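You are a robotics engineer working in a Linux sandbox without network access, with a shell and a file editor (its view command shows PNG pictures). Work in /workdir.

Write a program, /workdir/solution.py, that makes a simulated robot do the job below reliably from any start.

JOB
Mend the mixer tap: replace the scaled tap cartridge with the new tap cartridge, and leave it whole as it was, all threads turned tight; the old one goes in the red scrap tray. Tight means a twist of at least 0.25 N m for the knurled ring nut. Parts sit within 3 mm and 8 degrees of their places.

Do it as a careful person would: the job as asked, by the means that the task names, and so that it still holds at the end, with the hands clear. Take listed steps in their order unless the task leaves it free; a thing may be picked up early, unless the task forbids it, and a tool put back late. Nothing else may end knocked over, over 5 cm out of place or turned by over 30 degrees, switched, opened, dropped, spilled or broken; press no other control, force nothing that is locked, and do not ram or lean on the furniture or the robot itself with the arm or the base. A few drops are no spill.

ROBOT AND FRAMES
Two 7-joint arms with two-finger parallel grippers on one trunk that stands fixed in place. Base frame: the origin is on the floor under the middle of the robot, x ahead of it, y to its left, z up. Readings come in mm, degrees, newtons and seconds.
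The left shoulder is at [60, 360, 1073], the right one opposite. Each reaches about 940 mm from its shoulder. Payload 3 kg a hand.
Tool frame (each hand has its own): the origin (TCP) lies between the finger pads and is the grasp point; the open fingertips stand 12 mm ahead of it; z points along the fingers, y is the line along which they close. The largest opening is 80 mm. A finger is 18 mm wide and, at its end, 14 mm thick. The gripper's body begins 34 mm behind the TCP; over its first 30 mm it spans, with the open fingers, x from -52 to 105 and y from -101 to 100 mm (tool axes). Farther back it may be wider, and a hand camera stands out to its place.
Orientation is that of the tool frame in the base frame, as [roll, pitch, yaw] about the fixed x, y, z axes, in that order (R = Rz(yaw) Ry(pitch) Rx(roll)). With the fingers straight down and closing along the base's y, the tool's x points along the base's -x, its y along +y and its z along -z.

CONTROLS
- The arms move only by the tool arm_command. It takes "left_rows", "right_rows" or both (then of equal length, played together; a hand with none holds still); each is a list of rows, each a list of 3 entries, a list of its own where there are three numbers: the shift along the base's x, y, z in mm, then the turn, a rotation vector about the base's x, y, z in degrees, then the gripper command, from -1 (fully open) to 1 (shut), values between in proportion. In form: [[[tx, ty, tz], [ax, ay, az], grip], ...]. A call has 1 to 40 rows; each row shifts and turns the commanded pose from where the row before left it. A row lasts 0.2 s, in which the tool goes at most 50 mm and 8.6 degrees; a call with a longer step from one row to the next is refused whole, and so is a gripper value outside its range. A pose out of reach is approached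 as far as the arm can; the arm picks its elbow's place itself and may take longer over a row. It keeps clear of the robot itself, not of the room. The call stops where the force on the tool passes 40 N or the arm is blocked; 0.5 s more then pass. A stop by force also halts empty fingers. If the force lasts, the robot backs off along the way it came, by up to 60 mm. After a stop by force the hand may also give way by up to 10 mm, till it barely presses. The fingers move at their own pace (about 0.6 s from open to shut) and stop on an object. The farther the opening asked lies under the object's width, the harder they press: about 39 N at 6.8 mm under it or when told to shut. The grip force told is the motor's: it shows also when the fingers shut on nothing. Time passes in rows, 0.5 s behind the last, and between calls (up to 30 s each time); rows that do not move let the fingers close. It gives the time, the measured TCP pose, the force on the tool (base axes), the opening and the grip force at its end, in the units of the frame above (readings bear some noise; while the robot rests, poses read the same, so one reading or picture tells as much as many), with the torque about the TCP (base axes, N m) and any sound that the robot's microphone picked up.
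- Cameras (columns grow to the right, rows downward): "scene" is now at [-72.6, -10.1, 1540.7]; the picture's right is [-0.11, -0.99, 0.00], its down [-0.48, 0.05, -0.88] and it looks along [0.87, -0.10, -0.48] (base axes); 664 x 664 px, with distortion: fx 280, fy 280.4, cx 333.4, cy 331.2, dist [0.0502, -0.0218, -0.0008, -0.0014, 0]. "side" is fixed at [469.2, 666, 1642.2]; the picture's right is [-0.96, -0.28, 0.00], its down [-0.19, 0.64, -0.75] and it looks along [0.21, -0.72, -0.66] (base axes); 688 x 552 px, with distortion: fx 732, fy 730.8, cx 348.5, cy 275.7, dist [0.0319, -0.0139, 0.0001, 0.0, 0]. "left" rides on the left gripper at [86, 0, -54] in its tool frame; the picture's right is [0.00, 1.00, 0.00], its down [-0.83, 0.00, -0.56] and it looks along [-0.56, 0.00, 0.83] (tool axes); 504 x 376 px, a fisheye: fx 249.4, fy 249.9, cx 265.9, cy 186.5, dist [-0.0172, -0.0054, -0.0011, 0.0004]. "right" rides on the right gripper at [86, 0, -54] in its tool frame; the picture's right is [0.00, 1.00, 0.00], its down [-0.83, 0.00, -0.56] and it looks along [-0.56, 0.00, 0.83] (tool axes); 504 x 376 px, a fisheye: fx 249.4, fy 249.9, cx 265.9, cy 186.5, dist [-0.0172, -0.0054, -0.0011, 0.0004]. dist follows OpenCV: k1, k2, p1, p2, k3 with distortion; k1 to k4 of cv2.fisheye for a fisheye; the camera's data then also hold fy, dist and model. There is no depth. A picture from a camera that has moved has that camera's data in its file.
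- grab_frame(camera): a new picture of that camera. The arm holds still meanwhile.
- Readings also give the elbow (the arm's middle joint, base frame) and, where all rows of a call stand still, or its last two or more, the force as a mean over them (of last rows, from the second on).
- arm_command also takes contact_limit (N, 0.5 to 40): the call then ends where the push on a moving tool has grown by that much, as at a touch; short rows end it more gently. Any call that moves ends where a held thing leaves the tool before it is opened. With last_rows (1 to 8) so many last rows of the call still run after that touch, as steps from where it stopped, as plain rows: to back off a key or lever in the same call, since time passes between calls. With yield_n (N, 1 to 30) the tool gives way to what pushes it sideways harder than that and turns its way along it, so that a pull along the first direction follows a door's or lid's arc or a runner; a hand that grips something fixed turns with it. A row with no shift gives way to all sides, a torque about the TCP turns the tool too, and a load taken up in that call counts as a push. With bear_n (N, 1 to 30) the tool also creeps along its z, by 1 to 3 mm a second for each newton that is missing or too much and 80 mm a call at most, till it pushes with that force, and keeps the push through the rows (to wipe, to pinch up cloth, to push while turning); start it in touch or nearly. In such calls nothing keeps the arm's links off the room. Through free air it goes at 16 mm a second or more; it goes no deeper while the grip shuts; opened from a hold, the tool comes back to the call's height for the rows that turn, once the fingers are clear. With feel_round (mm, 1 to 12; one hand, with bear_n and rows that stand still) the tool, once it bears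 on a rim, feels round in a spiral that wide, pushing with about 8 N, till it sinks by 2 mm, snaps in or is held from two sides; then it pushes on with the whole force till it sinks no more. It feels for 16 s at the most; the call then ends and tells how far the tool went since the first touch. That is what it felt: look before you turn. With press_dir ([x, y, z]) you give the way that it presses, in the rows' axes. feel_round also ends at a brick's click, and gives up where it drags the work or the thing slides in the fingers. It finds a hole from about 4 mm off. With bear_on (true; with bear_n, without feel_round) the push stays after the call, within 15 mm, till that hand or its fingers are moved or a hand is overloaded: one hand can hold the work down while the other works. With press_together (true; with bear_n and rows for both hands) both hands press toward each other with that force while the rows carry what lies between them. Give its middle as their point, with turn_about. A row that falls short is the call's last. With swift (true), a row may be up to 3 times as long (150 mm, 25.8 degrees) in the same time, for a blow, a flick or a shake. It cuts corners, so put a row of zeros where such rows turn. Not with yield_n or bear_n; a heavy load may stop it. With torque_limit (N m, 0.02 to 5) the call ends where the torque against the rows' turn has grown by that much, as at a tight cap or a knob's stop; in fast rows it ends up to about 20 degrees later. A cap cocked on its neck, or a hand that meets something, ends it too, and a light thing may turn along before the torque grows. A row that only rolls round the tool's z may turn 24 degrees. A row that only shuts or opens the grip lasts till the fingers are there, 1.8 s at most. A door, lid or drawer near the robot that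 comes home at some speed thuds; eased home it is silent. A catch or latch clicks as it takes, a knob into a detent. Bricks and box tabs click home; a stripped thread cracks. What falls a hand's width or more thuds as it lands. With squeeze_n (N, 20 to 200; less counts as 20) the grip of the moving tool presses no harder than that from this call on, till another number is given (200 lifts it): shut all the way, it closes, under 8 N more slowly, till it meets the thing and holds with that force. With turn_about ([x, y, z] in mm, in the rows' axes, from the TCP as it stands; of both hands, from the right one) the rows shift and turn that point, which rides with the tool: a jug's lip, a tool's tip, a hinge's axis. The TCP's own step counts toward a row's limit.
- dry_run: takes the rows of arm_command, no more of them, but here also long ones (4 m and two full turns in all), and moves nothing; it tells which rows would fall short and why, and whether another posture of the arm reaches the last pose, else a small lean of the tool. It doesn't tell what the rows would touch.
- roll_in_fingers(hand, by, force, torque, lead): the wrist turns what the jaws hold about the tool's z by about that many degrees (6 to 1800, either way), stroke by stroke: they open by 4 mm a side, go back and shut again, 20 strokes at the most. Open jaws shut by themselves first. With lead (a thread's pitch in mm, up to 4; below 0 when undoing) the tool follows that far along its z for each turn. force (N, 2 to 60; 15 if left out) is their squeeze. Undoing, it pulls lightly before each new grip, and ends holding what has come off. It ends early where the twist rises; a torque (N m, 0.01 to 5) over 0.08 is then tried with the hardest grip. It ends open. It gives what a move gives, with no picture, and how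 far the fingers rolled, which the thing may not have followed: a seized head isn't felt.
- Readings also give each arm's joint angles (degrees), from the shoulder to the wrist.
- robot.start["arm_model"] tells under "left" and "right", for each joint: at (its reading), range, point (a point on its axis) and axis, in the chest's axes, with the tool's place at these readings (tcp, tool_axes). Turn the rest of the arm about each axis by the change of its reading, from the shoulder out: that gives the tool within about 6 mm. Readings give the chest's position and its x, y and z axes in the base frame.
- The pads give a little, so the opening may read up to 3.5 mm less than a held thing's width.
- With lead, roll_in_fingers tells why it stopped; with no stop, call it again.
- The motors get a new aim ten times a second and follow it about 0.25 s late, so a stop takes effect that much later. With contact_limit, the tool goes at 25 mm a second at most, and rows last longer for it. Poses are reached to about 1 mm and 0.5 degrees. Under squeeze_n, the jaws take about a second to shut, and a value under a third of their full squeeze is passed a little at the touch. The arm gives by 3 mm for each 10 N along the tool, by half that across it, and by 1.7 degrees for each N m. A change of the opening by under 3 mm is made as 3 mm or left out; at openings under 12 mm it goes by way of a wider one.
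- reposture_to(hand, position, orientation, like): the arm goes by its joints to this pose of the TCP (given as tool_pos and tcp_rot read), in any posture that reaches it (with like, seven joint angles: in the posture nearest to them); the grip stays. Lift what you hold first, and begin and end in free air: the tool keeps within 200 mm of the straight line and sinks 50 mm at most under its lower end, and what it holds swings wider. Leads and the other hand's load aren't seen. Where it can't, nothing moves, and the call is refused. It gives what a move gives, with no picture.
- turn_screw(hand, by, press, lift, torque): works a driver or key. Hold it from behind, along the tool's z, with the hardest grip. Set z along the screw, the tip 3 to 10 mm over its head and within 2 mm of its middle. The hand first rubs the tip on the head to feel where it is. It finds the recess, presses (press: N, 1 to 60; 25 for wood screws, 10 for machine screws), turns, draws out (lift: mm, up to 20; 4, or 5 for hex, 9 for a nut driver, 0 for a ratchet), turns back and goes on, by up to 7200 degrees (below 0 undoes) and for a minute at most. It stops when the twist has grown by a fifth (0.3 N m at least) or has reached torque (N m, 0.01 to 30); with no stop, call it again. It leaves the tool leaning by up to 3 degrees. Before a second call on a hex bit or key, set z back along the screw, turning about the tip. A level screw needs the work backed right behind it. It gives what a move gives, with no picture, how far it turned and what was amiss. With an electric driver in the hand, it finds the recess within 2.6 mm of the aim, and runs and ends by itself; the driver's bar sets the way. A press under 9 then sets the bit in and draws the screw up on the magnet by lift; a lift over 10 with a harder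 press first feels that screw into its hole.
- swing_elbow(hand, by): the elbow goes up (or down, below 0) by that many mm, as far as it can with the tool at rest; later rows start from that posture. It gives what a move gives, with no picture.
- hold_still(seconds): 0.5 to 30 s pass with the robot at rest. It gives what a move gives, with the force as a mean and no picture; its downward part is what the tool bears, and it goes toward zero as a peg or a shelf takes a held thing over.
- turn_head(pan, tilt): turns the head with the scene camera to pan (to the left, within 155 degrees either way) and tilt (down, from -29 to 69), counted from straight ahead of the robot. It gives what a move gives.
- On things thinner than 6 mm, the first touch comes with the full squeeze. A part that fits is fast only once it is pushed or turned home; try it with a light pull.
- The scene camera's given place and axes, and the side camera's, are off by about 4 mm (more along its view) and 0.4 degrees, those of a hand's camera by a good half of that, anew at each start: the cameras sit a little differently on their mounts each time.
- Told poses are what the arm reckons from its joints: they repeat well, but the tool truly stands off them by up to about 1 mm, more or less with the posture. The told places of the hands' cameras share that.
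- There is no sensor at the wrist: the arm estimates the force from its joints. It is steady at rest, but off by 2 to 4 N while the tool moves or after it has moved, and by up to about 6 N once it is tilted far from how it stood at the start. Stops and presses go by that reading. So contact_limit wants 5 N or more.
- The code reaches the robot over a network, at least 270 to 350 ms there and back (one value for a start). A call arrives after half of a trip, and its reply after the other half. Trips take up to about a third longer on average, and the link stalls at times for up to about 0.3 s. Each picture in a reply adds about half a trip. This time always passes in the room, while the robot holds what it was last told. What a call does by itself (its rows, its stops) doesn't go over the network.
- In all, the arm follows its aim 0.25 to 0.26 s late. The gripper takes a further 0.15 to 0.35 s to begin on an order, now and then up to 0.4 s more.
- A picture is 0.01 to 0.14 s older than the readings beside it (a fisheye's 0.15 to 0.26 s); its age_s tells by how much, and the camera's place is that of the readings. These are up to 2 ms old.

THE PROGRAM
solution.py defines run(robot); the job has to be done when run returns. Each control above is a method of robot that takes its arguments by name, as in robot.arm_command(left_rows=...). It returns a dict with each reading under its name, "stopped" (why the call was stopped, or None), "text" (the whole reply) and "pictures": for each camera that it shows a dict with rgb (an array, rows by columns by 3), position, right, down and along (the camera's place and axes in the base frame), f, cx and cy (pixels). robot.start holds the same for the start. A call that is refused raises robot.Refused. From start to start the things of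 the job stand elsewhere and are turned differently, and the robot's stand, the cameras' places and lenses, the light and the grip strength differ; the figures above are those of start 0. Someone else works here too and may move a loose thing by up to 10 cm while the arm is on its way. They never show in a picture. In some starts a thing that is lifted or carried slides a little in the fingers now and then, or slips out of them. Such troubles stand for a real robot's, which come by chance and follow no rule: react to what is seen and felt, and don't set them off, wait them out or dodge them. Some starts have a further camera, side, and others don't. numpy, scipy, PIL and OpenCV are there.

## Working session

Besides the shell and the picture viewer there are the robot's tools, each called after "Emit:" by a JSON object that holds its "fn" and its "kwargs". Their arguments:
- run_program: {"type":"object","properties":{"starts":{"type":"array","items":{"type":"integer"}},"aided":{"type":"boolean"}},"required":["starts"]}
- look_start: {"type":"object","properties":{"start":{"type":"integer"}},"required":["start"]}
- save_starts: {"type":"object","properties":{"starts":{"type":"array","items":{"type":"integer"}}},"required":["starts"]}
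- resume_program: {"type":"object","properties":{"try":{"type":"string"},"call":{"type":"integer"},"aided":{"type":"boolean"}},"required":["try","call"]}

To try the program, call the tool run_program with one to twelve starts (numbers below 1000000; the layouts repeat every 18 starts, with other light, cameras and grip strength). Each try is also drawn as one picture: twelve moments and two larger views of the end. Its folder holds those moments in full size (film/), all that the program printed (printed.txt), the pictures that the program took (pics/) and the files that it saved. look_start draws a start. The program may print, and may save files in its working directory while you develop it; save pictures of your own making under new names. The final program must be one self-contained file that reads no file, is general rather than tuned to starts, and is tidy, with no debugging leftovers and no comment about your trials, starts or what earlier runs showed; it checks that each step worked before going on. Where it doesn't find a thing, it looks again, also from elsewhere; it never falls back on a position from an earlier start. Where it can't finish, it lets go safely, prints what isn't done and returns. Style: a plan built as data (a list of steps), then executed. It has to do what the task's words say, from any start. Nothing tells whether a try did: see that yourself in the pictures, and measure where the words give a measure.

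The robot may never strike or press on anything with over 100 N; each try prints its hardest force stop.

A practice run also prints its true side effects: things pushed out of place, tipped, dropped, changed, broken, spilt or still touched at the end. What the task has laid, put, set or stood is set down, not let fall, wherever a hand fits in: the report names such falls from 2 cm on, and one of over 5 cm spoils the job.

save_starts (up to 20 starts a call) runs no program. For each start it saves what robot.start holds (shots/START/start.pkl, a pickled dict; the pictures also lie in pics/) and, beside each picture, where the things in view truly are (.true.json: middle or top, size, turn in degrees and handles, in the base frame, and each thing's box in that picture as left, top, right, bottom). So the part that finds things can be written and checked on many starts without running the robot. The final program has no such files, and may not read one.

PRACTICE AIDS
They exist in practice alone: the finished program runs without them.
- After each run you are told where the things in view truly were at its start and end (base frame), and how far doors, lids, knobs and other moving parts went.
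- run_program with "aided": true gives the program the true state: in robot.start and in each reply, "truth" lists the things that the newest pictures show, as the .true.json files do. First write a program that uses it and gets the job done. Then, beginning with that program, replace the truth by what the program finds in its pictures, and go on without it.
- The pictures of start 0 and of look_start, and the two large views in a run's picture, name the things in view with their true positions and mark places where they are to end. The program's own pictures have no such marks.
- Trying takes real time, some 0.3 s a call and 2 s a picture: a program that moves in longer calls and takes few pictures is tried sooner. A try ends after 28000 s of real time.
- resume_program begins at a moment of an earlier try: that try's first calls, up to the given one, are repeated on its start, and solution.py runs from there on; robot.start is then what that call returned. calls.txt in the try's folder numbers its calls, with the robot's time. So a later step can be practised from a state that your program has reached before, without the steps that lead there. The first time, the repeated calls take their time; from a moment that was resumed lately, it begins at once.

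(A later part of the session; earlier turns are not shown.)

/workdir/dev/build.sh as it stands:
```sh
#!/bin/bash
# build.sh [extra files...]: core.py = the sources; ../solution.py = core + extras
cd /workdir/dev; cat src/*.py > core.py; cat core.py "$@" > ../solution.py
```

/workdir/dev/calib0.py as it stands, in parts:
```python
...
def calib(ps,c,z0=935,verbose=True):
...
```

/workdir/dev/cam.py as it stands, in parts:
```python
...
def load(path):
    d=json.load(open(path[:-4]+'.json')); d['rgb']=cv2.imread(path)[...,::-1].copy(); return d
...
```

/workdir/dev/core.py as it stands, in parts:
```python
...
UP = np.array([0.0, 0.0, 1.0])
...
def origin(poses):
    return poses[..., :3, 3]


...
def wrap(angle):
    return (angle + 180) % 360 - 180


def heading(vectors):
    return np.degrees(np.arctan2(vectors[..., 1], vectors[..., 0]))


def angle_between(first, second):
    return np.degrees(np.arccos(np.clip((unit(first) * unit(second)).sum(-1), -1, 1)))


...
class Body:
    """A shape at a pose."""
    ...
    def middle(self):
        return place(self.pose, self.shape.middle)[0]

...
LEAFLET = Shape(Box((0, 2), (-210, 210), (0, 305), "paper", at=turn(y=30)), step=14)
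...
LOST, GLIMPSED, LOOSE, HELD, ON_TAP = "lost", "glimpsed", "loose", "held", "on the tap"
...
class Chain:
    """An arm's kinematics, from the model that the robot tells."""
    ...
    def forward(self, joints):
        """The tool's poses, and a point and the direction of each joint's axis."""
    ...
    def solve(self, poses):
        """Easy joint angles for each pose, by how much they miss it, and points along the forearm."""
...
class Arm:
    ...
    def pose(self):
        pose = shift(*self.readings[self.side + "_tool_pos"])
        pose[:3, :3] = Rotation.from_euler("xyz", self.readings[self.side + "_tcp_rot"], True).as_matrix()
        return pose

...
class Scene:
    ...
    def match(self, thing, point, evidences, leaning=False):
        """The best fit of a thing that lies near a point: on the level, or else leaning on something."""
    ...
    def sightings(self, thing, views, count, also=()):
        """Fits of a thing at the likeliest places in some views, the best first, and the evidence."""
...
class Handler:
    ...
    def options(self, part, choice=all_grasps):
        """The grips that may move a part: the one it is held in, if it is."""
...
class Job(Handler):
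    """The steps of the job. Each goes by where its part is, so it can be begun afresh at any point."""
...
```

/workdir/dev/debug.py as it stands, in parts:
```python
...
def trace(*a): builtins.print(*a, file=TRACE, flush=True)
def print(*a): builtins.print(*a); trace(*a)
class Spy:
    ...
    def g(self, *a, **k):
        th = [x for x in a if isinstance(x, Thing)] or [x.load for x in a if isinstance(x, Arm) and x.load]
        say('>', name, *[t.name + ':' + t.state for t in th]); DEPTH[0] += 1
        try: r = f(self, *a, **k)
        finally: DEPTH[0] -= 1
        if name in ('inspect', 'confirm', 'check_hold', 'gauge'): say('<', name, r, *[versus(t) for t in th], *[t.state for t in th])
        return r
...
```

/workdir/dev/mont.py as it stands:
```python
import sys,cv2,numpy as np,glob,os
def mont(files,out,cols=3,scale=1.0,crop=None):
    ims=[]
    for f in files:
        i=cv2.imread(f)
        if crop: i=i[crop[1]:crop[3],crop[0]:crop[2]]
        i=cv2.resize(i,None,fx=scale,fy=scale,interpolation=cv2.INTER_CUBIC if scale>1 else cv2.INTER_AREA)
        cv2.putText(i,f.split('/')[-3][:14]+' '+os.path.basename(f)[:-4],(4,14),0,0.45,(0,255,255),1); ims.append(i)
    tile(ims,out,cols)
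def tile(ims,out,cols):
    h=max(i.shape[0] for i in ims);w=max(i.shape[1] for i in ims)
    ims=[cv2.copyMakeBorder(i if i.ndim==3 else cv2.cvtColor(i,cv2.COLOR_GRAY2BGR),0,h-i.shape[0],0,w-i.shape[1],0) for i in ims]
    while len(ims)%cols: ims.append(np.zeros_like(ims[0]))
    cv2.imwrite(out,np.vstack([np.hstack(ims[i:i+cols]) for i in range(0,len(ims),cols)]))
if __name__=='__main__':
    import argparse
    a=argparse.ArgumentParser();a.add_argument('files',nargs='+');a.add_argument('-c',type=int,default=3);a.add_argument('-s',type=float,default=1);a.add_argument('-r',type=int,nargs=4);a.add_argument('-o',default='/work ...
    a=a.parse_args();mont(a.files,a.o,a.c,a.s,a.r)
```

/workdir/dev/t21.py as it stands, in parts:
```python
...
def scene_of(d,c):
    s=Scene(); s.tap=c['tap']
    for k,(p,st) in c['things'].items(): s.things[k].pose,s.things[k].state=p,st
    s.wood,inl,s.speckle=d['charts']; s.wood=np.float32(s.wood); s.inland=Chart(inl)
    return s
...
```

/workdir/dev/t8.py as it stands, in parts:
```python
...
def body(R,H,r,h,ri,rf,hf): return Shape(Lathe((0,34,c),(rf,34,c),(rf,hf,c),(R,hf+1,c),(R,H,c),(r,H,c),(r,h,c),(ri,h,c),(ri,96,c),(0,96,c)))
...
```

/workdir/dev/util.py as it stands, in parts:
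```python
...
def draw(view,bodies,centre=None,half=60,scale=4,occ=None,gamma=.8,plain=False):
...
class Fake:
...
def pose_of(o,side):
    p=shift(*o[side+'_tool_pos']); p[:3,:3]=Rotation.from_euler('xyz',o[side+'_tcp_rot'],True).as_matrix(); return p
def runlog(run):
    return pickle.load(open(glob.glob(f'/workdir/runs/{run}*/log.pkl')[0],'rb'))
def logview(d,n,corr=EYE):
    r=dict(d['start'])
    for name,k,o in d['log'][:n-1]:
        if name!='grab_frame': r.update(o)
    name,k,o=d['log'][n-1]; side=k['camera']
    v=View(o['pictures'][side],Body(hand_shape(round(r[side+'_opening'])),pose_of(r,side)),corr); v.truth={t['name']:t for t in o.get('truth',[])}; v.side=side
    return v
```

```bash
cd /workdir/runs; for d in 01[7-9]_* 02*; do [ -f $d/trace.txt ] || continue; n=$(grep -c "slipped" $d/printed.txt); echo -n "$d:$n:$(tail -1 $d/printed.txt | cut -c1-8) "; done; echo; cd /workdir/runs; grep -n "slipped\|left the tool\|did not get" 027_start27/trace.txt | cut -c1-170
```

```text
019_start0:1:Stopping 019_start10:0:The tap  020_start0:0:(750, 10 021_start10:1:The tap  021_start11:0:The tap  021_start16:0:The tap  021_start17:0:Stopping 021_start2:0:The tap  021_start5:0:The tap  023_start0:0:The tap  023_start1:0:The tap  023_start12:0:The tap  023_start13:0:The tap  023_start16:0:The tap  023_start17:0:The tap  023_start2:0:  setbac 023_start4:8:Stopping 023_start6:0:The tap  023_start7:0:The tap  023_start8:2:The tap  023_start9:0:The tap  024_start10:1:The tap  024_start14:0:The tap  024_start15:0:The tap  024_start2:0:The tap  024_start3:0:The tap  024_start4:2:The tap  025_start19:2:The tap  025_start20:0:The tap  025_start21:0:The tap  025_start23:4:The tap  025_start24:0:The tap  025_start34:4:The tap  026_start25:1:The tap  026_start26:2:The tap  026_start27:0:The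 tap  026_start29:0:The tap  027_start21:1:Stopping 027_start27:5:The tap  027_start29:0:The tap  
118:  #71 t197 l n24  [682.7, 368.2, 1023.4] yaw -97.5 tilt 0.1 F [-1.6, 1.1, -1.9] Tz -0.16 w 32.4 STOP the held thing left the tool; the comman 
119:  setback: the lever slipped
259:  #151 t420 l n24  [670.0, 364.7, 1038.1] yaw -71.4 tilt 0.3 F [-1.2, 0.0, -1.3] Tz -0.26 w 24.5 STOP the held thing left the tool; the comman 
260:  setback: the lever slipped
378:  setback: the jaws did not get hold of the lever
423:      #239 t673 l n25  [639.0, 563.8, 971.5] yaw 28.9 tilt 40.5 F [0.7, -0.1, 1.3] Tz -0.44 w 13.7 STOP the held thing left the tool; the comman 
424:  setback: the lever slipped
449:      #252 t715 l n25  [678.4, 549.8, 979.0] yaw -19.2 tilt 36.0 F [0.6, 2.5, -1.9] Tz 0.04 w 0.0 STOP the held thing left the tool; the comman 
450:  setback: the lever slipped
541:      #303 t884 l n13  [677.7, 491.3, 964.9] yaw -111.3 tilt 16.1 F [1.1, 0.3, -0.2] Tz 0.04 w 0.0 STOP the held thing left the tool; the comman 
542:  setback: the lever slipped
```

```bash
cd /workdir/dev; cat e16.py; sed -n '108,119p;250,260p;366,380p;410,450p;528,542p' ../runs/027_start27/trace.txt | cut -c1-190
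```

```text
def tumble(job, part, rng):
    """practice only: lets a part fall sideways"""
    job.fetch(part); arm = job.main
    spots, costs = free_spots(job.scene, part, arm); spot = spots[np.argmin(costs + 0.3 * np.abs(job.scene.inland.at(spots) - 230))]
    job.travel(arm, moved_to(turn(z=90) @ DOWN, spot + 125 * UP))
    arm.follow([arm.pose @ turn(x=rng.choice([-1, 1]) * rng.uniform(55, 72))], 20)
    arm.release(30); arm.play(np.zeros((4, 6))); part.pose = shift(*spot); part.state = LOST
    arm.follow([moved_to(turn(z=90) @ DOWN, spot + 170 * UP)], 20)
    print('  TUMBLED', part.name)
_fit = Job.fit
def messy_fit(job, part):
    if not hasattr(part, 'messed') and part.name in ('lever',):
        part.messed = True
        tumble(job, part, np.random.default_rng(int(abs(job.main.robot.start['left_tool_pos'][1]) * 10)))
    return _fit(job, part)
PLAN[:] = [(w, messy_fit if a is _fit else a, *n) for w, a, *n in PLAN]
_run0 = run
def run(robot):
    global PLAN
    PLAN[:] = PLAN[:3] + [PLAN[-2]] + [('again', lambda j, p: (delattr(p, 'messed'), j.take_off(p)), 'lever'), PLAN[-2]] * 2 + [PLAN[-1]]
    _run0(robot)
        fit flat q 1.11 s 212 lever [702.8 489.  930.2] tilt 0 yaw -100.2 | TRUE#66 [702.0, 489.0, 930.0] tilt 0 yaw -100.0
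    < inspect True lever [702.8 489.  930.2] tilt 0 yaw -100.2 | TRUE#66 [702.0, 489.0, 930.0] tilt 0 yaw -100.0 loose
  > pick lever:loose
    #67 t189 l n8  [695.1, 450.8, 974.5] yaw -100.0 tilt 0.2 F [-3.2, 1.2, -1.4] Tz 0.03 w 69.1  
    > confirm lever:loose
        refine q 1.06 s 92 [-0.3 -0.1  0. ] [ 0.  -0.   0.4]
    < confirm None lever [702.8 489.  930.2] tilt 0 yaw -100.2 | TRUE#68 [702.0, 489.0, 930.0] tilt 0 yaw -100.0 loose
    #69 t193 l n12 {'contact_limit': 8} [696.4, 451.2, 929.6] yaw -100.5 tilt 0.2 F [-0.2, 0.0, 0.3] Tz 0.12 w 69.1  
    #70 t195 l n1  [696.6, 451.1, 929.7] yaw -100.5 tilt 0.2 F [0.2, 0.2, 0.1] Tz 0.12 w 42.5  
> offer lever:held
  #71 t197 l n24  [682.7, 368.2, 1023.4] yaw -97.5 tilt 0.1 F [-1.6, 1.1, -1.9] Tz -0.16 w 32.4 STOP the held thing left the tool; the comman 
  setback: the lever slipped
  > pick lever:loose
    #146 t410 l n12  [678.6, 461.8, 975.7] yaw -63.0 tilt 0.2 F [-1.0, 1.5, 0.1] Tz 0.05 w 69.1  
    > confirm lever:loose
        refine q 1.05 s 92 [ 0.4 -0.5  0. ] [-0.  -0.  -0.2]
    < confirm None lever [661.6 496.8 930.2] tilt 0 yaw -63.1 | TRUE#147 [661.0, 497.0, 930.0] tilt 0 yaw -63.0 loose
    #148 t414 l n12 {'contact_limit': 8} [680.4, 462.0, 929.2] yaw -63.0 tilt 0.1 F [-2.2, 0.5, 0.2] Tz -0.08 w 69.1  
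    #149 t415 l n2  [679.6, 461.9, 929.5] yaw -63.0 tilt 0.1 F [-1.5, 0.6, -0.7] Tz -0.22 w 69.1  
    #150 t417 l n1  [679.6, 461.4, 929.2] yaw -63.0 tilt 0.3 F [-1.9, -0.5, -0.4] Tz -0.05 w 42.5  
> offer lever:held
  #151 t420 l n24  [670.0, 364.7, 1038.1] yaw -71.4 tilt 0.3 F [-1.2, 0.0, -1.3] Tz -0.26 w 24.5 STOP the held thing left the tool; the comman 
  setback: the lever slipped
        fit flat q 1.20 s 210 lever [794.4 406.1 923.8] tilt 174 yaw 79.1 | TRUE#212 [794.0, 406.0, 923.0] tilt 174 yaw 79.0
        fit flat q 1.20 s 210 lever [794.4 406.1 923.8] tilt 174 yaw 79.1 | TRUE#212 [794.0, 406.0, 923.0] tilt 174 yaw 79.0
    < inspect True lever [794.4 406.1 923.8] tilt 174 yaw 79.1 | TRUE#212 [794.0, 406.0, 923.0] tilt 174 yaw 79.0 loose
  > rearrange lever:loose
      plan_move 487 grips 50 spots 1.4s ('left', 'w', 43.0, 'grasp', array([0., 0., 7.]), 'picktilt 31', array([624.3, 476.7, 934.2]), 'tilt 45', 'stance', 1, 'cost 180')
    > carry lever:loose
      > pick lever:loose
        #213 t594 l n15  [781.8, 435.9, 971.7] yaw 36.7 tilt 31.2 F [-2.2, 1.0, -2.8] Tz -0.24 w 69.1  
        > confirm lever:loose
            refine q 1.09 s 66 [-0.9  0.3  0. ] [ 0.   0.  -0.4]
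        < confirm None lever [794.4 406.1 923.8] tilt 174 yaw 79.1 | TRUE#214 [794.0, 406.0, 923.0] tilt 174 yaw 79.0 loose
        #215 t597 l n12 {'contact_limit': 8} [793.8, 441.7, 947.6] yaw 37.0 tilt 30.6 F [-1.8, -0.9, 0.1] Tz 0.02 w 69.1 STOP the arm was blocked; the commanded pose  ['the left forearm lean
  setback: the jaws did not get hold of the lever
> recover
> fetch lever:glimpsed
        fit flat q 1.24 s 221 lever [673.3 566.5 923.8] tilt 174 yaw 171.7 | TRUE#233 [674.0, 566.0, 923.0] tilt 174 yaw 172.0
    < inspect True lever [673.3 566.5 923.8] tilt 174 yaw 171.7 | TRUE#233 [674.0, 566.0, 923.0] tilt 174 yaw 172.0 loose
  > rearrange lever:loose
      plan_move 532 grips 50 spots 1.3s ('left', 'w', 43.0, 'grasp', array([0., 0., 7.]), 'picktilt 42', array([693.1, 474. , 935.4]), 'tilt 30', 'stance', 1, 'cost 183')
    > carry lever:loose
      > pick lever:loose
        #234 t664 l n28  [649.5, 597.7, 965.5] yaw 46.3 tilt 42.3 F [-0.2, 1.3, 1.6] Tz 0.02 w 68.8  
        > confirm lever:loose
            refine q 1.14 s 82 [0.  0.2 0. ] [ 0.  -0.   0.4]
        < confirm None lever [673.3 566.5 923.8] tilt 174 yaw 171.7 | TRUE#235 [674.0, 566.0, 923.0] tilt 174 yaw 172.0 loose
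        #236 t668 l n12 {'contact_limit': 8} [634.6, 572.3, 931.6] yaw 46.8 tilt 42.2 F [0.1, 2.0, 0.5] Tz -0.03 w 68.8  
        #237 t669 l n2  [633.3, 572.4, 932.5] yaw 46.9 tilt 42.2 F [0.9, 1.0, -1.0] Tz -0.24 w 68.8  
        #238 t671 l n1  [633.3, 572.5, 932.2] yaw 46.7 tilt 42.0 F [0.8, 0.3, -0.6] Tz -0.18 w 42.5  
      #239 t673 l n25  [639.0, 563.8, 971.5] yaw 28.9 tilt 40.5 F [0.7, -0.1, 1.3] Tz -0.44 w 13.7 STOP the held thing left the tool; the comman 
  setback: the lever slipped
> recover
> fetch lever:lost
  > locate lever:lost
    #241 t678 l n12  [678.1, 550.9, 1080.3] yaw 29.9 tilt 0.4 F [-0.3, -0.6, -2.0] Tz 0.1 w 79.6  
      fit flat q 1.21 s 115 lever [692.  561.7 923.8] tilt 174 yaw 175.9 | TRUE#242 [693.0, 562.0, 923.0] tilt 174 yaw 175.0
      fit flat q 0.58 s 56 lever [919.2 342.9 923.8] tilt 174 yaw -1.8 | TRUE#242 [693.0, 562.0, 923.0] tilt 174 yaw 175.0
      fit flat q 0.02 s 3 lever [648.3 341.1 956.1] tilt 174 yaw -17.0 | TRUE#242 [693.0, 562.0, 923.0] tilt 174 yaw 175.0
    > inspect lever:lost
      #243 t685 l n7  [691.9, 560.7, 1012.9] yaw 15.1 tilt 0.2 F [-3.2, -0.4, 1.1] Tz -0.09 w 79.6  
      #245 t690 l n20  [692.2, 562.8, 1039.8] yaw -105.2 tilt 0.2 F [-0.3, 0.5, -1.1] Tz -0.06 w 79.6  
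        fit flat q 1.23 s 220 lever [692.1 561.6 923.8] tilt 174 yaw 175.3 | TRUE#246 [693.0, 562.0, 923.0] tilt 174 yaw 175.0
        fit flat q 1.23 s 220 lever [692.1 561.5 923.8] tilt 174 yaw 175.3 | TRUE#246 [693.0, 562.0, 923.0] tilt 174 yaw 175.0
    < inspect True lever [692.1 561.5 923.8] tilt 174 yaw 175.3 | TRUE#246 [693.0, 562.0, 923.0] tilt 174 yaw 175.0 loose
  > rearrange lever:loose
      plan_move 538 grips 50 spots 1.3s ('left', 'w', 43.0, 'grasp', array([0. , 0. , 3.5]), 'picktilt 37', array([712. , 531.2, 936.3]), 'tilt 35', 'stance', 1, 'cost 182')
    > carry lever:loose
      > pick lever:loose
        #247 t704 l n25  [665.1, 588.5, 971.2] yaw 51.1 tilt 37.1 F [-0.2, 1.4, -0.5] Tz -0.04 w 68.8  
        > confirm lever:loose
            refine q 1.16 s 86 [0.4 0.  0. ] [-0.   0.  -0.3]
        < confirm None lever [692.1 561.5 923.8] tilt 174 yaw 175.3 | TRUE#248 [693.0, 562.0, 923.0] tilt 174 yaw 175.0 loose
        #249 t708 l n12 {'contact_limit': 8} [651.8, 563.6, 935.0] yaw 51.1 tilt 37.0 F [0.7, 0.5, 0.5] Tz -0.08 w 68.8  
        #250 t710 l n2  [651.7, 565.0, 935.0] yaw 50.8 tilt 37.5 F [0.6, 0.2, 0.0] Tz -0.16 w 68.8  
        #251 t712 l n1  [651.9, 565.0, 935.6] yaw 50.8 tilt 37.5 F [0.1, -0.7, -0.2] Tz -0.16 w 42.1  
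      #252 t715 l n25  [678.4, 549.8, 979.0] yaw -19.2 tilt 36.0 F [0.6, 2.5, -1.9] Tz 0.04 w 0.0 STOP the held thing left the tool; the comman 
  setback: the lever slipped
        fit flat q 0.07 s 8 lever [773.4 311.4 959.8] tilt 90 yaw -119.3 | TRUE#298 [637.0, 468.0, 927.0] tilt 90 yaw -1.0
        fit lean q 0.99 s 117 lever [636.  471.8 929.2] tilt 109 yaw 0.3 | TRUE#298 [637.0, 468.0, 927.0] tilt 90 yaw -1.0
    < inspect True lever [636.8 469.1 926.8] tilt 90 yaw -1.0 | TRUE#298 [637.0, 468.0, 927.0] tilt 90 yaw -1.0 loose
  > rearrange lever:loose
      plan_move 35 grips 50 spots 0.1s ('left', 'w', 43.0, 'grasp', array([0. , 0. , 3.5]), 'picktilt 25', array([678.2, 494.3, 927.2]), 'tilt 30', 'stance', 0, 'cost 94')
    > carry lever:loose
      > pick lever:loose
        #299 t875 l n22  [675.8, 464.8, 972.8] yaw -91.1 tilt 24.6 F [0.2, 0.0, -1.0] Tz 0.01 w 69.1  
        > confirm lever:loose
            refine q 0.80 s 46 [1.  0.1 0. ] [ 0.  -0.   0.5]
        < confirm None lever [636.8 469.1 926.8] tilt 90 yaw -1.0 | TRUE#300 [637.0, 468.0, 927.0] tilt 90 yaw -1.0 loose
        #301 t879 l n12 {'contact_limit': 8} [675.4, 484.9, 932.0] yaw -91.1 tilt 25.0 F [-1.0, 1.6, 0.6] Tz 0.19 w 69.1  
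        #302 t881 l n1  [675.5, 484.7, 932.1] yaw -91.1 tilt 25.1 F [-1.0, 1.3, 0.5] Tz 0.17 w 42.1  
      #303 t884 l n13  [677.7, 491.3, 964.9] yaw -111.3 tilt 16.1 F [1.1, 0.3, -0.2] Tz 0.04 w 0.0 STOP the held thing left the tool; the comman 
  setback: the lever slipped
```

```bash
cd /workdir/dev; ./build.sh; nproc; time python3 kin.py $(seq 0 17) | cut -c1-200
```

```text
2
0 5s cab 60 [ -6. 259.] +89 [102. 280.] [ 12. 442.] +89
1 6s cab 60 [ -2. 259.] [ 34. 442.] [ 70. 316.]
2 5s cab 60 [-81. 269.] [197. -63.] [ 395. -387.]
3 6s cab 60 [ -6. 345.] [-78. 258.] [ 84. 402.]
4 5s cab 60 [-28. 251.] [ 26. 434.] [-10. 542.]
5 6s cab 60 [  8. 269.] +38 [116. 290.] [ 44. 452.] +38
6 6s cab 60 [ -6. 255.] [ 30. 438.] [102. 258.]
7 6s cab 60 [ -6. 255.] +111 [102. 276.] [ 12. 438.] +111
8 9s cab 60 [ -6. 255.] [ -78. -192.] [ 12. 438.]
9 5s cab 60 [  8. 259.] +66 [116. 334.] [-10. 442.] +66
10 5s cab 60 [  8. 259.] +73 [116. 280.] [-10. 442.] +73
11 4s cab 60 [  8. 259.] +67 [116. 316.] [ 44. 442.] +67
12 5s cab 60 [  8. 255.] +94 [116. 294.] [ 44. 438.] +94
13 5s cab 60 [ -2. 263.] [ -2. 464.] [-110.  248.]
14 5s cab 60 [  8. 255.] +81 [134. 240.] [ 44. 438.] +81
15 5s cab 60 [ -6. 263.] +67 [102. 284.] [ 12. 446.] +67
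16 6s cab 60 [ -2. 263.] [ -2. 464.] [ 70. 230.]
17 6s cab 60 [ -6. 259.] [ 48. 442.] [ 84. 316.]
real	1m39.600s
user	1m39.259s
sys	0m0.382s
```

```bash
cd /workdir/dev; grep -h "plan_move" ../runs/027_start29/trace.txt | cut -c1-190; echo; grep -h "plan_move\|slipped" ../runs/027_start27/trace.txt | cut -c1-190; python3 - <<'E'
from util import *
d=runlog('027_start27')
print(d['log'][214][2]['text'])
c=d['cases'][-1]; print(c['things']['leaflet'][0].round(1), c['tap'].round(1))
print([ (t['name'],t['centre'],t['yaw']) for t in d['start']['truth']])
E
grep -l "leans\|lean" ../runs/02*/trace.txt | xargs grep -c "arm lean\|elbow lean\|blocked" | grep -v ":0"
```

```text
    plan_move 1 grips 53 spots 0.1s ('left', 'w', 42.4, 'grasp', array([ 0.2, -0. , 19. ]), 'picktilt 0', array([656. , 409.2, 930.1]), 'tilt 0', 'stance', 0, 'cost 24')
      plan_move 519 grips 53 spots 0.8s ('left', 'w', 43.0, 'grasp', array([0., 0., 7.]), 'picktilt 31', array([633.8, 507.9, 934.8]), 'tilt 45', 'stance', 1, 'cost 168')
      plan_move 36 grips 53 spots 0.1s ('left', 'w', 43.0, 'grasp', array([0. , 0. , 3.5]), 'picktilt 25', array([699.7, 443.8, 927.8]), 'tilt 30', 'stance', 0, 'cost 79')
      plan_move 1 grips 53 spots 0.1s ('left', 'w', 42.5, 'grasp', array([-0.5,  0. , 18.7]), 'picktilt 0', array([656. , 408.5, 929.8]), 'tilt 0', 'stance', 0, 'cost 24')
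      plan_move 336 grips 53 spots 0.8s ('left', 'w', 43.0, 'grasp', array([0. , 0. , 3.5]), 'picktilt 32', array([639.3, 517.8, 935.6]), 'tilt 45', 'stance', 1, 'cost 176')
      plan_move 25 grips 53 spots 0.5s ('left', 'w', 43.0, 'grasp', array([0. , 0. , 3.5]), 'picktilt 25', array([689.9, 461. , 927.8]), 'tilt 30', 'stance', 0, 'cost 77')
      plan_move 1 grips 53 spots 0.1s ('left', 'w', 42.4, 'grasp', array([-0.1,  0. , 19.2]), 'picktilt 0', array([656. , 408.9, 930.3]), 'tilt 0', 'stance', 0, 'cost 24')
      plan_move 491 grips 53 spots 1.5s ('left', 'w', 43.0, 'grasp', array([0., 0., 7.]), 'picktilt 26', array([689.6, 481. , 935.8]), 'tilt 45', 'stance', 1, 'cost 184')
      plan_move 550 grips 53 spots 1.4s ('left', 'w', 43.0, 'grasp', array([0., 0., 7.]), 'picktilt 47', array([686.7, 462.7, 935. ]), 'tilt 30', 'stance', 1, 'cost 172')
      plan_move 36 grips 53 spots 0.4s ('left', 'w', 43.0, 'grasp', array([0. , 0. , 3.5]), 'picktilt 25', array([687. , 457.2, 927.8]), 'tilt 30', 'stance', 0, 'cost 75')

    plan_move 1 grips 50 spots 0.1s ('left', 'w', 42.5, 'grasp', array([-0.1,  0. , 19.2]), 'picktilt 0', array([656. , 408.8, 929.7]), 'tilt 0', 'stance', 0, 'cost 24')
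      plan_move 382 grips 50 spots 0.6s ('left', 'w', 43.0, 'grasp', array([0., 0., 7.]), 'picktilt 31', array([640.7, 512.8, 934.2]), 'tilt 45', 'stance', 1, 'cost 167')
      plan_move 37 grips 50 spots 0.4s ('left', 'w', 43.0, 'grasp', array([0. , 0. , 3.5]), 'picktilt 25', array([699.7, 443.8, 927.2]), 'tilt 30', 'stance', 0, 'cost 79')
  setback: the lever slipped
      plan_move 1 grips 50 spots 0.1s ('left', 'w', 42.5, 'grasp', array([ 0.2, -0. , 18.5]), 'picktilt 0', array([656. , 409.1, 929. ]), 'tilt 0', 'stance', 0, 'cost 24')
      plan_move 439 grips 50 spots 1.0s ('left', 'w', 43.0, 'grasp', array([0., 0., 7.]), 'picktilt 31', array([684.8, 499.3, 934.2]), 'tilt 45', 'stance', 1, 'cost 174')
      plan_move 24 grips 50 spots 0.4s ('left', 'w', 43.0, 'grasp', array([0. , 0. , 3.5]), 'picktilt 25', array([689.9, 461. , 927.2]), 'tilt 30', 'stance', 0, 'cost 76')
  setback: the lever slipped
      plan_move 30 grips 50 spots 0.2s ('left', 'w', 43.0, 'grasp', array([0. , 0. , 3.5]), 'picktilt 25', array([697. , 450.1, 927.2]), 'tilt 30', 'stance', 0, 'cost 79')
      plan_move 1 grips 50 spots 0.1s ('left', 'w', 42.5, 'grasp', array([-0.2,  0. , 18.9]), 'picktilt 0', array([656. , 408.7, 929.4]), 'tilt 0', 'stance', 0, 'cost 24')
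      plan_move 487 grips 50 spots 1.4s ('left', 'w', 43.0, 'grasp', array([0., 0., 7.]), 'picktilt 31', array([624.3, 476.7, 934.2]), 'tilt 45', 'stance', 1, 'cost 180')
      plan_move 483 grips 50 spots 1.4s ('left', 'w', 43.0, 'grasp', array([0., 0., 7.]), 'picktilt 26', array([634.4, 617.9, 935.2]), 'tilt 45', 'stance', 1, 'cost 185')
      plan_move 532 grips 50 spots 1.3s ('left', 'w', 43.0, 'grasp', array([0., 0., 7.]), 'picktilt 42', array([693.1, 474. , 935.4]), 'tilt 30', 'stance', 1, 'cost 183')
  setback: the lever slipped
      plan_move 538 grips 50 spots 1.3s ('left', 'w', 43.0, 'grasp', array([0. , 0. , 3.5]), 'picktilt 37', array([712. , 531.2, 936.3]), 'tilt 35', 'stance', 1, 'cost 182')
  setback: the lever slipped
      plan_move 556 grips 50 spots 1.0s ('left', 'w', 43.0, 'grasp', array([0., 0., 7.]), 'picktilt 36', array([669.7, 549.6, 936.1]), 'tilt 35', 'stance', 1, 'cost 180')
      plan_move 519 grips 50 spots 1.5s ('left', 'w', 43.0, 'grasp', array([0. , 0. , 3.5]), 'picktilt 42', array([671.8, 558.7, 936.3]), 'tilt 30', 'stance', 1, 'cost 179')
      plan_move 513 grips 50 spots 1.4s ('left', 'w', 43.0, 'grasp', array([0. , 0. , 3.5]), 'picktilt 52', array([689.8, 483.8, 933.5]), 'tilt 30', 'stance', 1, 'cost 183')
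      plan_move 35 grips 50 spots 0.1s ('left', 'w', 43.0, 'grasp', array([0. , 0. , 3.5]), 'picktilt 25', array([678.2, 494.3, 927.2]), 'tilt 30', 'stance', 0, 'cost 94')
  setback: the lever slipped
      plan_move 521 grips 50 spots 1.4s ('left', 'w', 43.0, 'grasp', array([0., 0., 7.]), 'picktilt 26', array([677.8, 471.4, 935.5]), 'tilt 45', 'stance', 1, 'cost 192')
      plan_move 594 grips 50 spots 1.5s ('left', 'w', 43.0, 'grasp', array([0. , 0. , 3.5]), 'picktilt 31', array([660.5, 488.2, 935. ]), 'tilt 45', 'stance', 1, 'cost 189')
      plan_move 575 grips 50 spots 1.5s ('left', 'w', 43.0, 'grasp', array([0. , 0. , 3.5]), 'picktilt 54', array([622.4, 441.9, 933.5]), 'tilt 30', 'stance', 1, 'cost 193')
      plan_move 23 grips 50 spots 0.1s ('left', 'w', 43.0, 'grasp', array([0. , 0. , 3.5]), 'picktilt 25', array([642.6, 445.3, 927.2]), 'tilt 30', 'stance', 0, 'cost 94')
t: 596.9
left_tool_pos: [793.8, 441.7, 947.6]
left_tcp_rot: [-174.8, 30.2, -143.0]
left_force: [-1.8, -0.9, 0.1]
left_ft_torque: [0.02, -0.38, 0.02]
left_opening: 69.1
left_finger_force: 0.1
left_joint angles: [17.8, 33.9, -25.6, 104.1, 3.0, 16.8, 32.6]
left_elbow: [297.0, 321.0, 1294.1]
right_tool_pos: [389.6, -359.8, 1347.6]
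right_tcp_rot: [-179.9, 0.0, 180.0]
right_force: [-1.1, -0.9, 0.0]
right_ft_torque: [0.09, -0.15, -0.05]
right_opening: 79.9
right_finger_force: 0.0
right_joint angles: [9.4, -34.6, -5.5, 110.1, -3.3, 104.3, 4.0]
right_elbow: [-49.0, -386.1, 1380.2]
left joints allow a turn about the tool's z of: [280.0, -120.0]
the left forearm leant on something, up to 24 N
chest position: [0.0, 0.2, 1072.9]
chest axes: [[1.0, 0.0, 0.0], [0.0, 1.0, 0.0], [0.0, 0.0, 1.0]]
head pan, tilt: [2.3, 36.7]
stops so far: 1
stopped in row 9 (left hand): the arm was blocked; the commanded pose is now the measured one
[[  1.    0.   -0.  827. ]
 [ -0.    1.   -0.  139.2]
 [  0.    0.    1.  907.3]
 [  0.    0.    0.    1. ]] [[  0.   -1.    0.  648.1]
 [  1.    0.    0.  150.1]
 [  0.    0.    1.  910.3]
 [  0.    0.    0.    1. ]]
../runs/021_start2/trace.txt:13
../runs/023_start2/trace.txt:34
../runs/025_start24/trace.txt:2
../runs/027_start27/trace.txt:1Traceback (most recent call last):
  File "<stdin>", line 5, in <module>
KeyError: 'centre'
```

```bash
cd /workdir/dev; python3 - <<'E'
from t21 import *
for run in ('027_start27','025_start24'):
  d=runlog(run)
  print([ (t['name'],t.get('centre',t.get('top')),t.get('yaw')) for t in d['start']['truth'] if 'leaf' in t['name']])
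  for i,(name,k,o) in enumerate(d['log']):
    if 'leant' in o.get('text',''):
        side='left' if 'left forearm' in o['text'] or 'left upper' in o['text'] else 'right'
        ch=Chain(d['start'],side); J=np.array([o[side+'_joint angles']]); T,P,A=ch.forward(J)
        c=[c for c in d['cases'] if c['n']<=i+1][-1]; s=scene_of(d,c)
        Js,m,fa=ch.solve(pose_of(o,side)[None])
        print(run,i+1,[l for l in o['text'].split('\n') if 'leant' in l],'\n actual',J[0],'\n solved',Js[0],'\n',P[0,3:].round(),'\n axes5',A[0,5],'\n forearm',fa[:,0].round().tolist(),'\n leaflet',s.things['leaflet'].pose[:3,3],'tap',s.tap[:3,3])
E
grep -n "leant" ../runs/025_start24/trace.txt | cut -c1-260; ls ../runs/027_start27/film; grep -i "leaflet\|wall\|cabinet" ../runs/027_start27/pics/000_scene.true.json | head -3 | cut -c1-600
```

```text
[]
027_start27 215 ['the left forearm leant on something, up to 24 N'] 
 actual [ 17.8  33.9 -25.6 104.1   3.   16.8  32.6] 
 solved [ -0.14  31.23  -7.18 103.28 -22.82  18.31  50.24] 
 [[ 297.  321. 1294.]
 [ 622.  395. 1085.]
 [ 622.  395. 1085.]
 [ 748.  419. 1034.]] 
 axes5 [-0.1   0.97  0.2 ] 
 forearm [[294.0, 371.0, 1301.0], [360.0, 381.0, 1259.0], [425.0, 391.0, 1217.0], [491.0, 401.0, 1176.0], [557.0, 411.0, 1134.0], [623.0, 421.0, 1092.0], [609.0, 347.0, 1065.0]] 
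 leaflet [827.04 139.16 907.33] tap [648.13 150.12 910.3 ]
[]
025_start24 120 ['the left forearm leant on something, up to 39 N'] 
 actual [  6.2  42.6  -1.6  79.  -42.2  68.2 -65.2] 
 solved [  7.95  42.52  -4.    79.36 -40.68  67.44 -65.71] 
 [[ 333.  333. 1250.]
 [ 703.  303. 1119.]
 [ 703.  303. 1119.]
 [ 784.  342. 1014.]] 
 axes5 [0.41 0.7  0.59] 
 forearm [[333.0, 328.0, 1250.0], [406.0, 323.0, 1224.0], [480.0, 317.0, 1198.0], [554.0, 312.0, 1171.0], [628.0, 307.0, 1145.0], [702.0, 302.0, 1118.0], [669.0, 246.0, 1071.0]] 
 leaflet [879.24 238.09 909.33] tap [697.76  99.44 910.3 ]
025_start24 121 ['the left forearm leant on something, up to 10 N'] 
 actual [-11.3  35.4  10.   75.8  -6.1  69.5 -76.3] 
 solved [ -3.57  34.91  -0.73  75.98   0.46  69.21 -79.72] 
 [[ 308.  395. 1284.]
 [ 696.  410. 1225.]
 [ 696.  410. 1225.]
 [ 783.  411. 1118.]] 
 axes5 [-0.02  1.   -0.  ] 
 forearm [[308.0, 377.0, 1285.0], [386.0, 382.0, 1273.0], [463.0, 388.0, 1261.0], [540.0, 394.0, 1249.0], [618.0, 399.0, 1237.0], [695.0, 405.0, 1225.0], [701.0, 325.0, 1225.0]] 
 leaflet [879.24 238.09 909.33] tap [697.76  99.44 910.3 ]
194:    #120 t330 l n12 {'contact_limit': 8} [784.7, 406.0, 937.1] yaw -89.6 tilt 39.8 F [-0.9, -2.8, -0.4] Tz 0.17 w 73.4 STOP the arm was blocked; the commanded pose  ['the left forearm leant on something, up to 39 N']
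200:      #121 t334 l n11  [782.8, 411.7, 1018.0] yaw -75.4 tilt 0.1 F [-0.7, -1.9, 0.5] Tz -0.11 w 79.9  ['the left forearm leant on something, up to 10 N']
00_0s.png
01_47s.png
02_75s.png
03_126s.png
04_193s.png
05_268s.png
06_339s.png
07_470s.png
08_664s.png
09_875s.png
10_977s.png
11_1125s.pnggrep: ../runs/027_start27/pics/000_scene.true.json: No such file or directory
```

```bash
cd /workdir/dev; cat > t34.py <<'E'
# where dropped parts came to rest
import re,glob,sys,numpy as np
for f in sorted(glob.glob('/workdir/runs/0*/trace.txt')):
    if f.split('/')[3]<sys.argv[1]: continue
    L=open(f).read().split('\n'); tap=None
    for i,l in enumerate(L):
        m=re.search(r'^calib.*tap \[\s*([-\d.]+)\s+([-\d.]+)\s+([-\d.]+)',l)
        if m: tap=np.array([float(x) for x in m.groups()])
        m=re.search(r'setback: the (.*) slipped',l)
        if m and tap is not None:
            p=next(re.search(r'#(\d+) t\d+ . n\d+ .*?\[([-\d., ]+)\] yaw.* w ([\d.]+)',x) for x in L[i-1::-1] if re.search(r'#\d+ t\d+ . n\d+',x))
            n=int(p.group(1)); pos=np.array(eval('['+p.group(2)+']'))-tap
            t=None
            for x in L[i:i+200]:
                q=re.search(m.group(1)+r' .*TRUE#(\d+) \[([-\d., ]+)\] tilt (\w+)',x)
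                if q and int(q.group(1))>n: t=q;break
            r=np.array(eval('['+t.group(2)+']'))-tap if t else None
            print(f.split('/')[3][:11].ljust(11),m.group(1)[:6].ljust(6),'from',pos.round(),'w',p.group(3),'->',None if r is None else (r.round(),t.group(3),'moved %.0f'%np.hypot(*(r-pos)[:2])))
E
python3 t34.py 017
```

```text
019_start0  ring n from [ 46. 176. 135.] w 0.0 -> (array([ 63., 150.,  44.]), '0', 'moved 31')
021_start10 new ca from [-89.  -6. 131.] w 12.3 -> (array([-100.,   -6.,   35.]), '0', 'moved 11')
023_start4  lever  from [  2. 139. 156.] w 0.0 -> (array([ 12., 270.,  17.]), '90', 'moved 132')
023_start4  lever  from [ 52. 271. 109.] w 0.0 -> (array([  6., 227.,  13.]), '174', 'moved 63')
023_start4  lever  from [ 34. 245. 107.] w 27.6 -> (array([-20., 266.,  13.]), '174', 'moved 58')
023_start4  lever  from [ 37. 406.  95.] w 23.1 -> (array([  7., 437.,  13.]), '174', 'moved 43')
023_start4  lever  from [ 34. 408. 100.] w 3.1 -> (array([ 11., 441.,  13.]), '174', 'moved 40')
023_start4  lever  from [ 38. 406.  54.] w 32.5 -> (array([-13., 449.,  13.]), '174', 'moved 66')
023_start4  lever  from [-12. 314. 109.] w 33.0 -> (array([-44., 408.,  13.]), '174', 'moved 99')
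023_start4  lever  from [-18. 288. 101.] w 0.0 -> None
023_start8  new ca from [   8. -137.  129.] w 0.0 -> (array([  10., -148.,   34.]), '0', 'moved 11')
023_start8  new ca from [   9. -148.  128.] w 0.0 -> (array([  12., -141.,   34.]), '0', 'moved 8')
024_start10 ring n from [-11. 443.  48.] w 11.4 -> (array([-34., 431.,  11.]), '0', 'moved 26')
024_start4  dome   from [ 15. 246. 110.] w 35.9 -> (array([ 15., 272.,  17.]), '0', 'moved 26')
024_start4  lever  from [-62. 214. 102.] w 0.0 -> (array([-109.,  263.,   20.]), '0', 'moved 68')
025_start19 dome   from [ 34. 442.  76.] w 46.8 -> (array([ 33., 442.,  47.]), '1', 'moved 1')
025_start19 dome   from [ -3. -26. 215.] w 0.0 -> (array([ -94., -181.,   16.]), '180', 'moved 179')
025_start23 ring n from [  1.  25. 207.] w 0.0 -> (array([ -3.,   1., 134.]), '17', 'moved 25')
025_start23 scaled from [  24. -238.  101.] w 0.0 -> (array([  72., -235.,   19.]), '90', 'moved 48')
025_start23 scaled from [  25. -419.   78.] w 6.4 -> (array([  16., -388.,   18.]), '90', 'moved 32')
025_start23 lever  from [  8. 269.  55.] w 32.5 -> (array([ 28., 308.,  20.]), '0', 'moved 44')
025_start34 scaled from [  0.   0. 168.] w 9.6 -> (array([ -1.,  -1., 166.]), '2', 'moved 2')
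025_start34 ring n from [  -9. -148.   97.] w 13.7 -> (array([ -11., -162.,   10.]), '0', 'moved 14')
025_start34 dome   from [ -7. 183. 163.] w 3.3 -> (array([ -9., 209.,  16.]), '0', 'moved 25')
025_start34 lever  from [-73. 250.  56.] w 14.1 -> (array([-98., 301.,  19.]), '0', 'moved 57')
026_start25 new ca from [ -80. -156.   52.] w 0.0 -> (array([ -81., -143.,   18.]), '90', 'moved 13')
026_start26 lever  from [ -6. 222. 110.] w 16.0 -> (array([-25., 270.,  20.]), '0', 'moved 53')
026_start26 lever  from [ -0. 257.  68.] w 32.0 -> (array([  6., 302.,  20.]), '0', 'moved 45')
027_start21 lever  from [ -1.  57. 199.] w 7.5 -> (array([88., 15., 16.]), '90', 'moved 99')
027_start27 lever  from [ 35. 218. 113.] w 32.4 -> (array([ 36., 295.,  20.]), '0', 'moved 77')
027_start27 lever  from [ 22. 215. 128.] w 24.5 -> (array([ 88., 325.,  17.]), '90', 'moved 129')
027_start27 lever  from [ -9. 414.  61.] w 13.7 -> (array([ 45., 412.,  13.]), '174', 'moved 54')
027_start27 lever  from [ 30. 400.  69.] w 0.0 -> (array([ 38., 326.,  13.]), '174', 'moved 74')
027_start27 lever  from [ 30. 341.  55.] w 0.0 -> (array([-44., 312.,  13.]), '174', 'moved 79')
```

```bash
cd /workdir/dev; cat t26.py | head -20; python3 - <<'E'
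from t21 import *
for f in sorted(glob.glob('/workdir/runs/02[4-7]*/log.pkl')):
    d=pickle.load(open(f,'rb')); c=d['cases'][-1]; P=c['things']['leaflet'][0]; b=Body(LEAFLET,P)
    t=None
    for o in [d['start']]+[x[2] for x in d['log']]:
        for x in o.get('truth',[]):
            if 'leaflet' in x['name']: t=x
        if t: break
    print(f.split('/')[3],c['things']['leaflet'][1],b.middle.round(),'%.1f'%wrap(heading(P[:3,0])),'tap',origin(c['tap'])[:2].round(),t and {k:v for k,v in t.items() if k in('centre','yaw','top','size')})
E
```

```text
import sys; sys.argv=['x','0']
from t24 import *
_c2=Handler.carry
def carry2(j,p,m,into=None):
    P=m.pose@invert(m.grip.grasp)
    print('  from',p.middle.round(),'axis %.0f'%heading(p.pose[:3,2]),'x %.0f'%heading(p.pose[:3,0]),'->',Body(p.shape,P).middle.round(),'axis %.0f'%heading(P[:3,2]),'x %.0f'%heading(P[:3,0]),m.grip.arm.side,'grasp',origin(m.grip.grasp).round(),'tilts %.0f %.0f'%(angle_between((p.pose@m.grip.grasp)[:3,2],-UP),angle_between(m.pose[:3,2],-UP)),'stance',m.stance,'cost %.0f'%m.cost); return _c2(j,p,m,into)
Handler.carry=carry2
if __name__=='__main__':
  Job.insist=lambda j,a,*t:a(j,*t)
  for a in [(16,'new cartridge',(1,0,0),(73,51),185),(9,'lever',(0.11,0,-1),(49,-113),348)]:
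    try: trial(*a)
    except Setback as e: print(e)
024_start10 glimpsed [ 918.  102. 1041.] -7.1 tap [648. 149.] {'centre': [940.0, 99.0, 1043.0], 'size': [420.0, 193.0, 265.0], 'yaw': -97.0}
024_start14 glimpsed [ 894.  -20. 1041.] 9.7 tap [649.  99.] {'centre': [914.0, -16.0, 1043.0], 'size': [420.0, 193.0, 265.0], 'yaw': -80.0}
024_start15 glimpsed [ 957.  121. 1044.] -3.7 tap [698. 199.] {'centre': [982.0, 121.0, 1043.0], 'size': [420.0, 193.0, 265.0], 'yaw': -94.0}
024_start2 glimpsed [ 589.  670. 1034.] 54.2 tap [387. 529.] {'centre': [600.0, 687.0, 1043.0], 'size': [420.0, 193.0, 265.0], 'yaw': -35.0}
024_start3 glimpsed [ 869.  156. 1043.] 3.2 tap [698. 100.] {'centre': [889.0, 157.0, 1043.0], 'size': [420.0, 193.0, 265.0], 'yaw': -88.0}
024_start4 glimpsed [ 871.  170. 1036.] 16.4 tap [647.  49.] {'centre': [888.0, 179.0, 1043.0], 'size': [420.0, 193.0, 265.0], 'yaw': -74.0}
025_start19 glimpsed [ 993.  257. 1040.] -8.9 tap [749. 150.] {'centre': [1008.0, 252.0, 1043.0], 'size': [420.0, 193.0, 265.0], 'yaw': -99.0}
025_start20 glimpsed [ 585.  666. 1044.] 54.7 tap [389. 528.] {'centre': [600.0, 687.0, 1043.0], 'size': [420.0, 193.0, 265.0], 'yaw': -35.0}
025_start21 glimpsed [ 869.  158. 1040.] 2.6 tap [699. 100.] {'centre': [889.0, 158.0, 1043.0], 'size': [420.0, 193.0, 265.0], 'yaw': -87.0}
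025_start23 glimpsed [ 867.  -39. 1040.] -7.1 tap [648.  49.] {'centre': [887.0, -42.0, 1043.0], 'size': [420.0, 193.0, 265.0], 'yaw': -97.0}
025_start24 glimpsed [ 956.  230. 1041.] -6.1 tap [698.  99.] {'centre': [978.0, 227.0, 1043.0], 'size': [420.0, 193.0, 265.0], 'yaw': -96.0}
025_start34 glimpsed [1040.  305. 1041.] -5.8 tap [748. 200.] {'centre': [1060.0, 307.0, 1043.0], 'size': [420.0, 193.0, 265.0], 'yaw': -96.0}
026_start25 glimpsed [ 978.  180. 1042.] -4.8 tap [698. 100.] {'centre': [995.0, 180.0, 1043.0], 'size': [420.0, 193.0, 265.0], 'yaw': -96.0}
026_start26 glimpsed [ 958.  194. 1039.] 4.9 tap [698. 100.] {'centre': [975.0, 198.0, 1043.0], 'size': [420.0, 193.0, 265.0], 'yaw': -86.0}
026_start27 glimpsed [ 904.  138. 1039.] -1.1 tap [648. 150.] {'centre': [920.0, 137.0, 1043.0], 'size': [420.0, 193.0, 265.0], 'yaw': -92.0}
026_start29 glimpsed [ 873.  114. 1039.] -0.5 tap [649. 150.] {'centre': [891.0, 114.0, 1043.0], 'size': [420.0, 193.0, 265.0], 'yaw': -90.0}
027_start21 glimpsed [ 869.  158. 1040.] 2.6 tap [699. 100.] {'centre': [889.0, 158.0, 1043.0], 'size': [420.0, 193.0, 265.0], 'yaw': -87.0}
027_start27 glimpsed [ 904.  138. 1039.] -1.1 tap [648. 150.] {'centre': [920.0, 137.0, 1043.0], 'size': [420.0, 193.0, 265.0], 'yaw': -92.0}
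027_start29 glimpsed [ 873.  114. 1039.] -0.5 tap [649. 149.] {'centre': [891.0, 114.0, 1043.0], 'size': [420.0, 193.0, 265.0], 'yaw': -90.0}
```

```bash
cd /workdir/dev; cat > t35.py <<'E'
from t21 import *
d=runlog('027_start21'); T=np.array([787,115,927.])
c0=next(c for c in d['cases'] if c['kind']=='inspect')
s=scene_of(d,c0); th=s.things['lever']; th.state=LOST
for ns in ((22,24),(24,32),(32,111)):
    V=[logview(d,n,c0['corr']) for n in ns]
    F,ev=s.sightings(th,V,0,also=[T])
    L=s.match(th,T,ev,True)
    for f in (F[0],L): print(ns,'q%.2f s%.0f'%(f.quality,f.score),f.body.middle.round(),'tilt %.0f'%angle_between(f.body.pose[:3,2],UP),'yaw %.0f'%heading(f.body.pose[:3,0]), f.body.pose[:3,2])
best=max((F[0],L),key=lambda f:f.score); th.pose=best.body.pose; th.state=LOOSE
r=Fake(3); r.Refused=KeyError; j=Job(r); j.scene=s
for ch in (all_grasps,rough_grasps):
    O=j.options(th,ch); print(ch.__name__,len(ch(th)[0]),len(O),[(g.arm.side,origin(g.grasp).round(),round(g.cost),round(angle_between((th.pose@g.grasp)[:3,2],-UP))) for g in O[:3]])
cv2.imwrite('m.png',np.hstack([draw(v,[best.body],T,half=70,scale=3.5) for v in V]))
E
python3 t35.py
```

```text
(22, 24) q0.15 s16 [766.  88. 960.] tilt 90 yaw 88 [ 1.   -0.04  0.  ]
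(22, 24) q0.23 s27 [ 705.  191. 1016.] tilt 133 yaw -86 [-0.71  0.16 -0.69]
(24, 32) q0.30 s37 [784. 113. 960.] tilt 90 yaw -83 [-0.99 -0.13  0.  ]
(24, 32) q0.18 s14 [ 800.  184. 1029.] tilt 101 yaw 64 [-0.98  0.09 -0.2 ]
(32, 111) q0.27 s33 [787. 105. 960.] tilt 90 yaw -83 [-0.99 -0.13  0.  ]
(32, 111) q0.18 s22 [ 808.  126. 1030.] tilt 96 yaw 86 [-0.99  0.08 -0.1 ]
all_grasps 232 0 []
rough_grasps 4054 0 []
```

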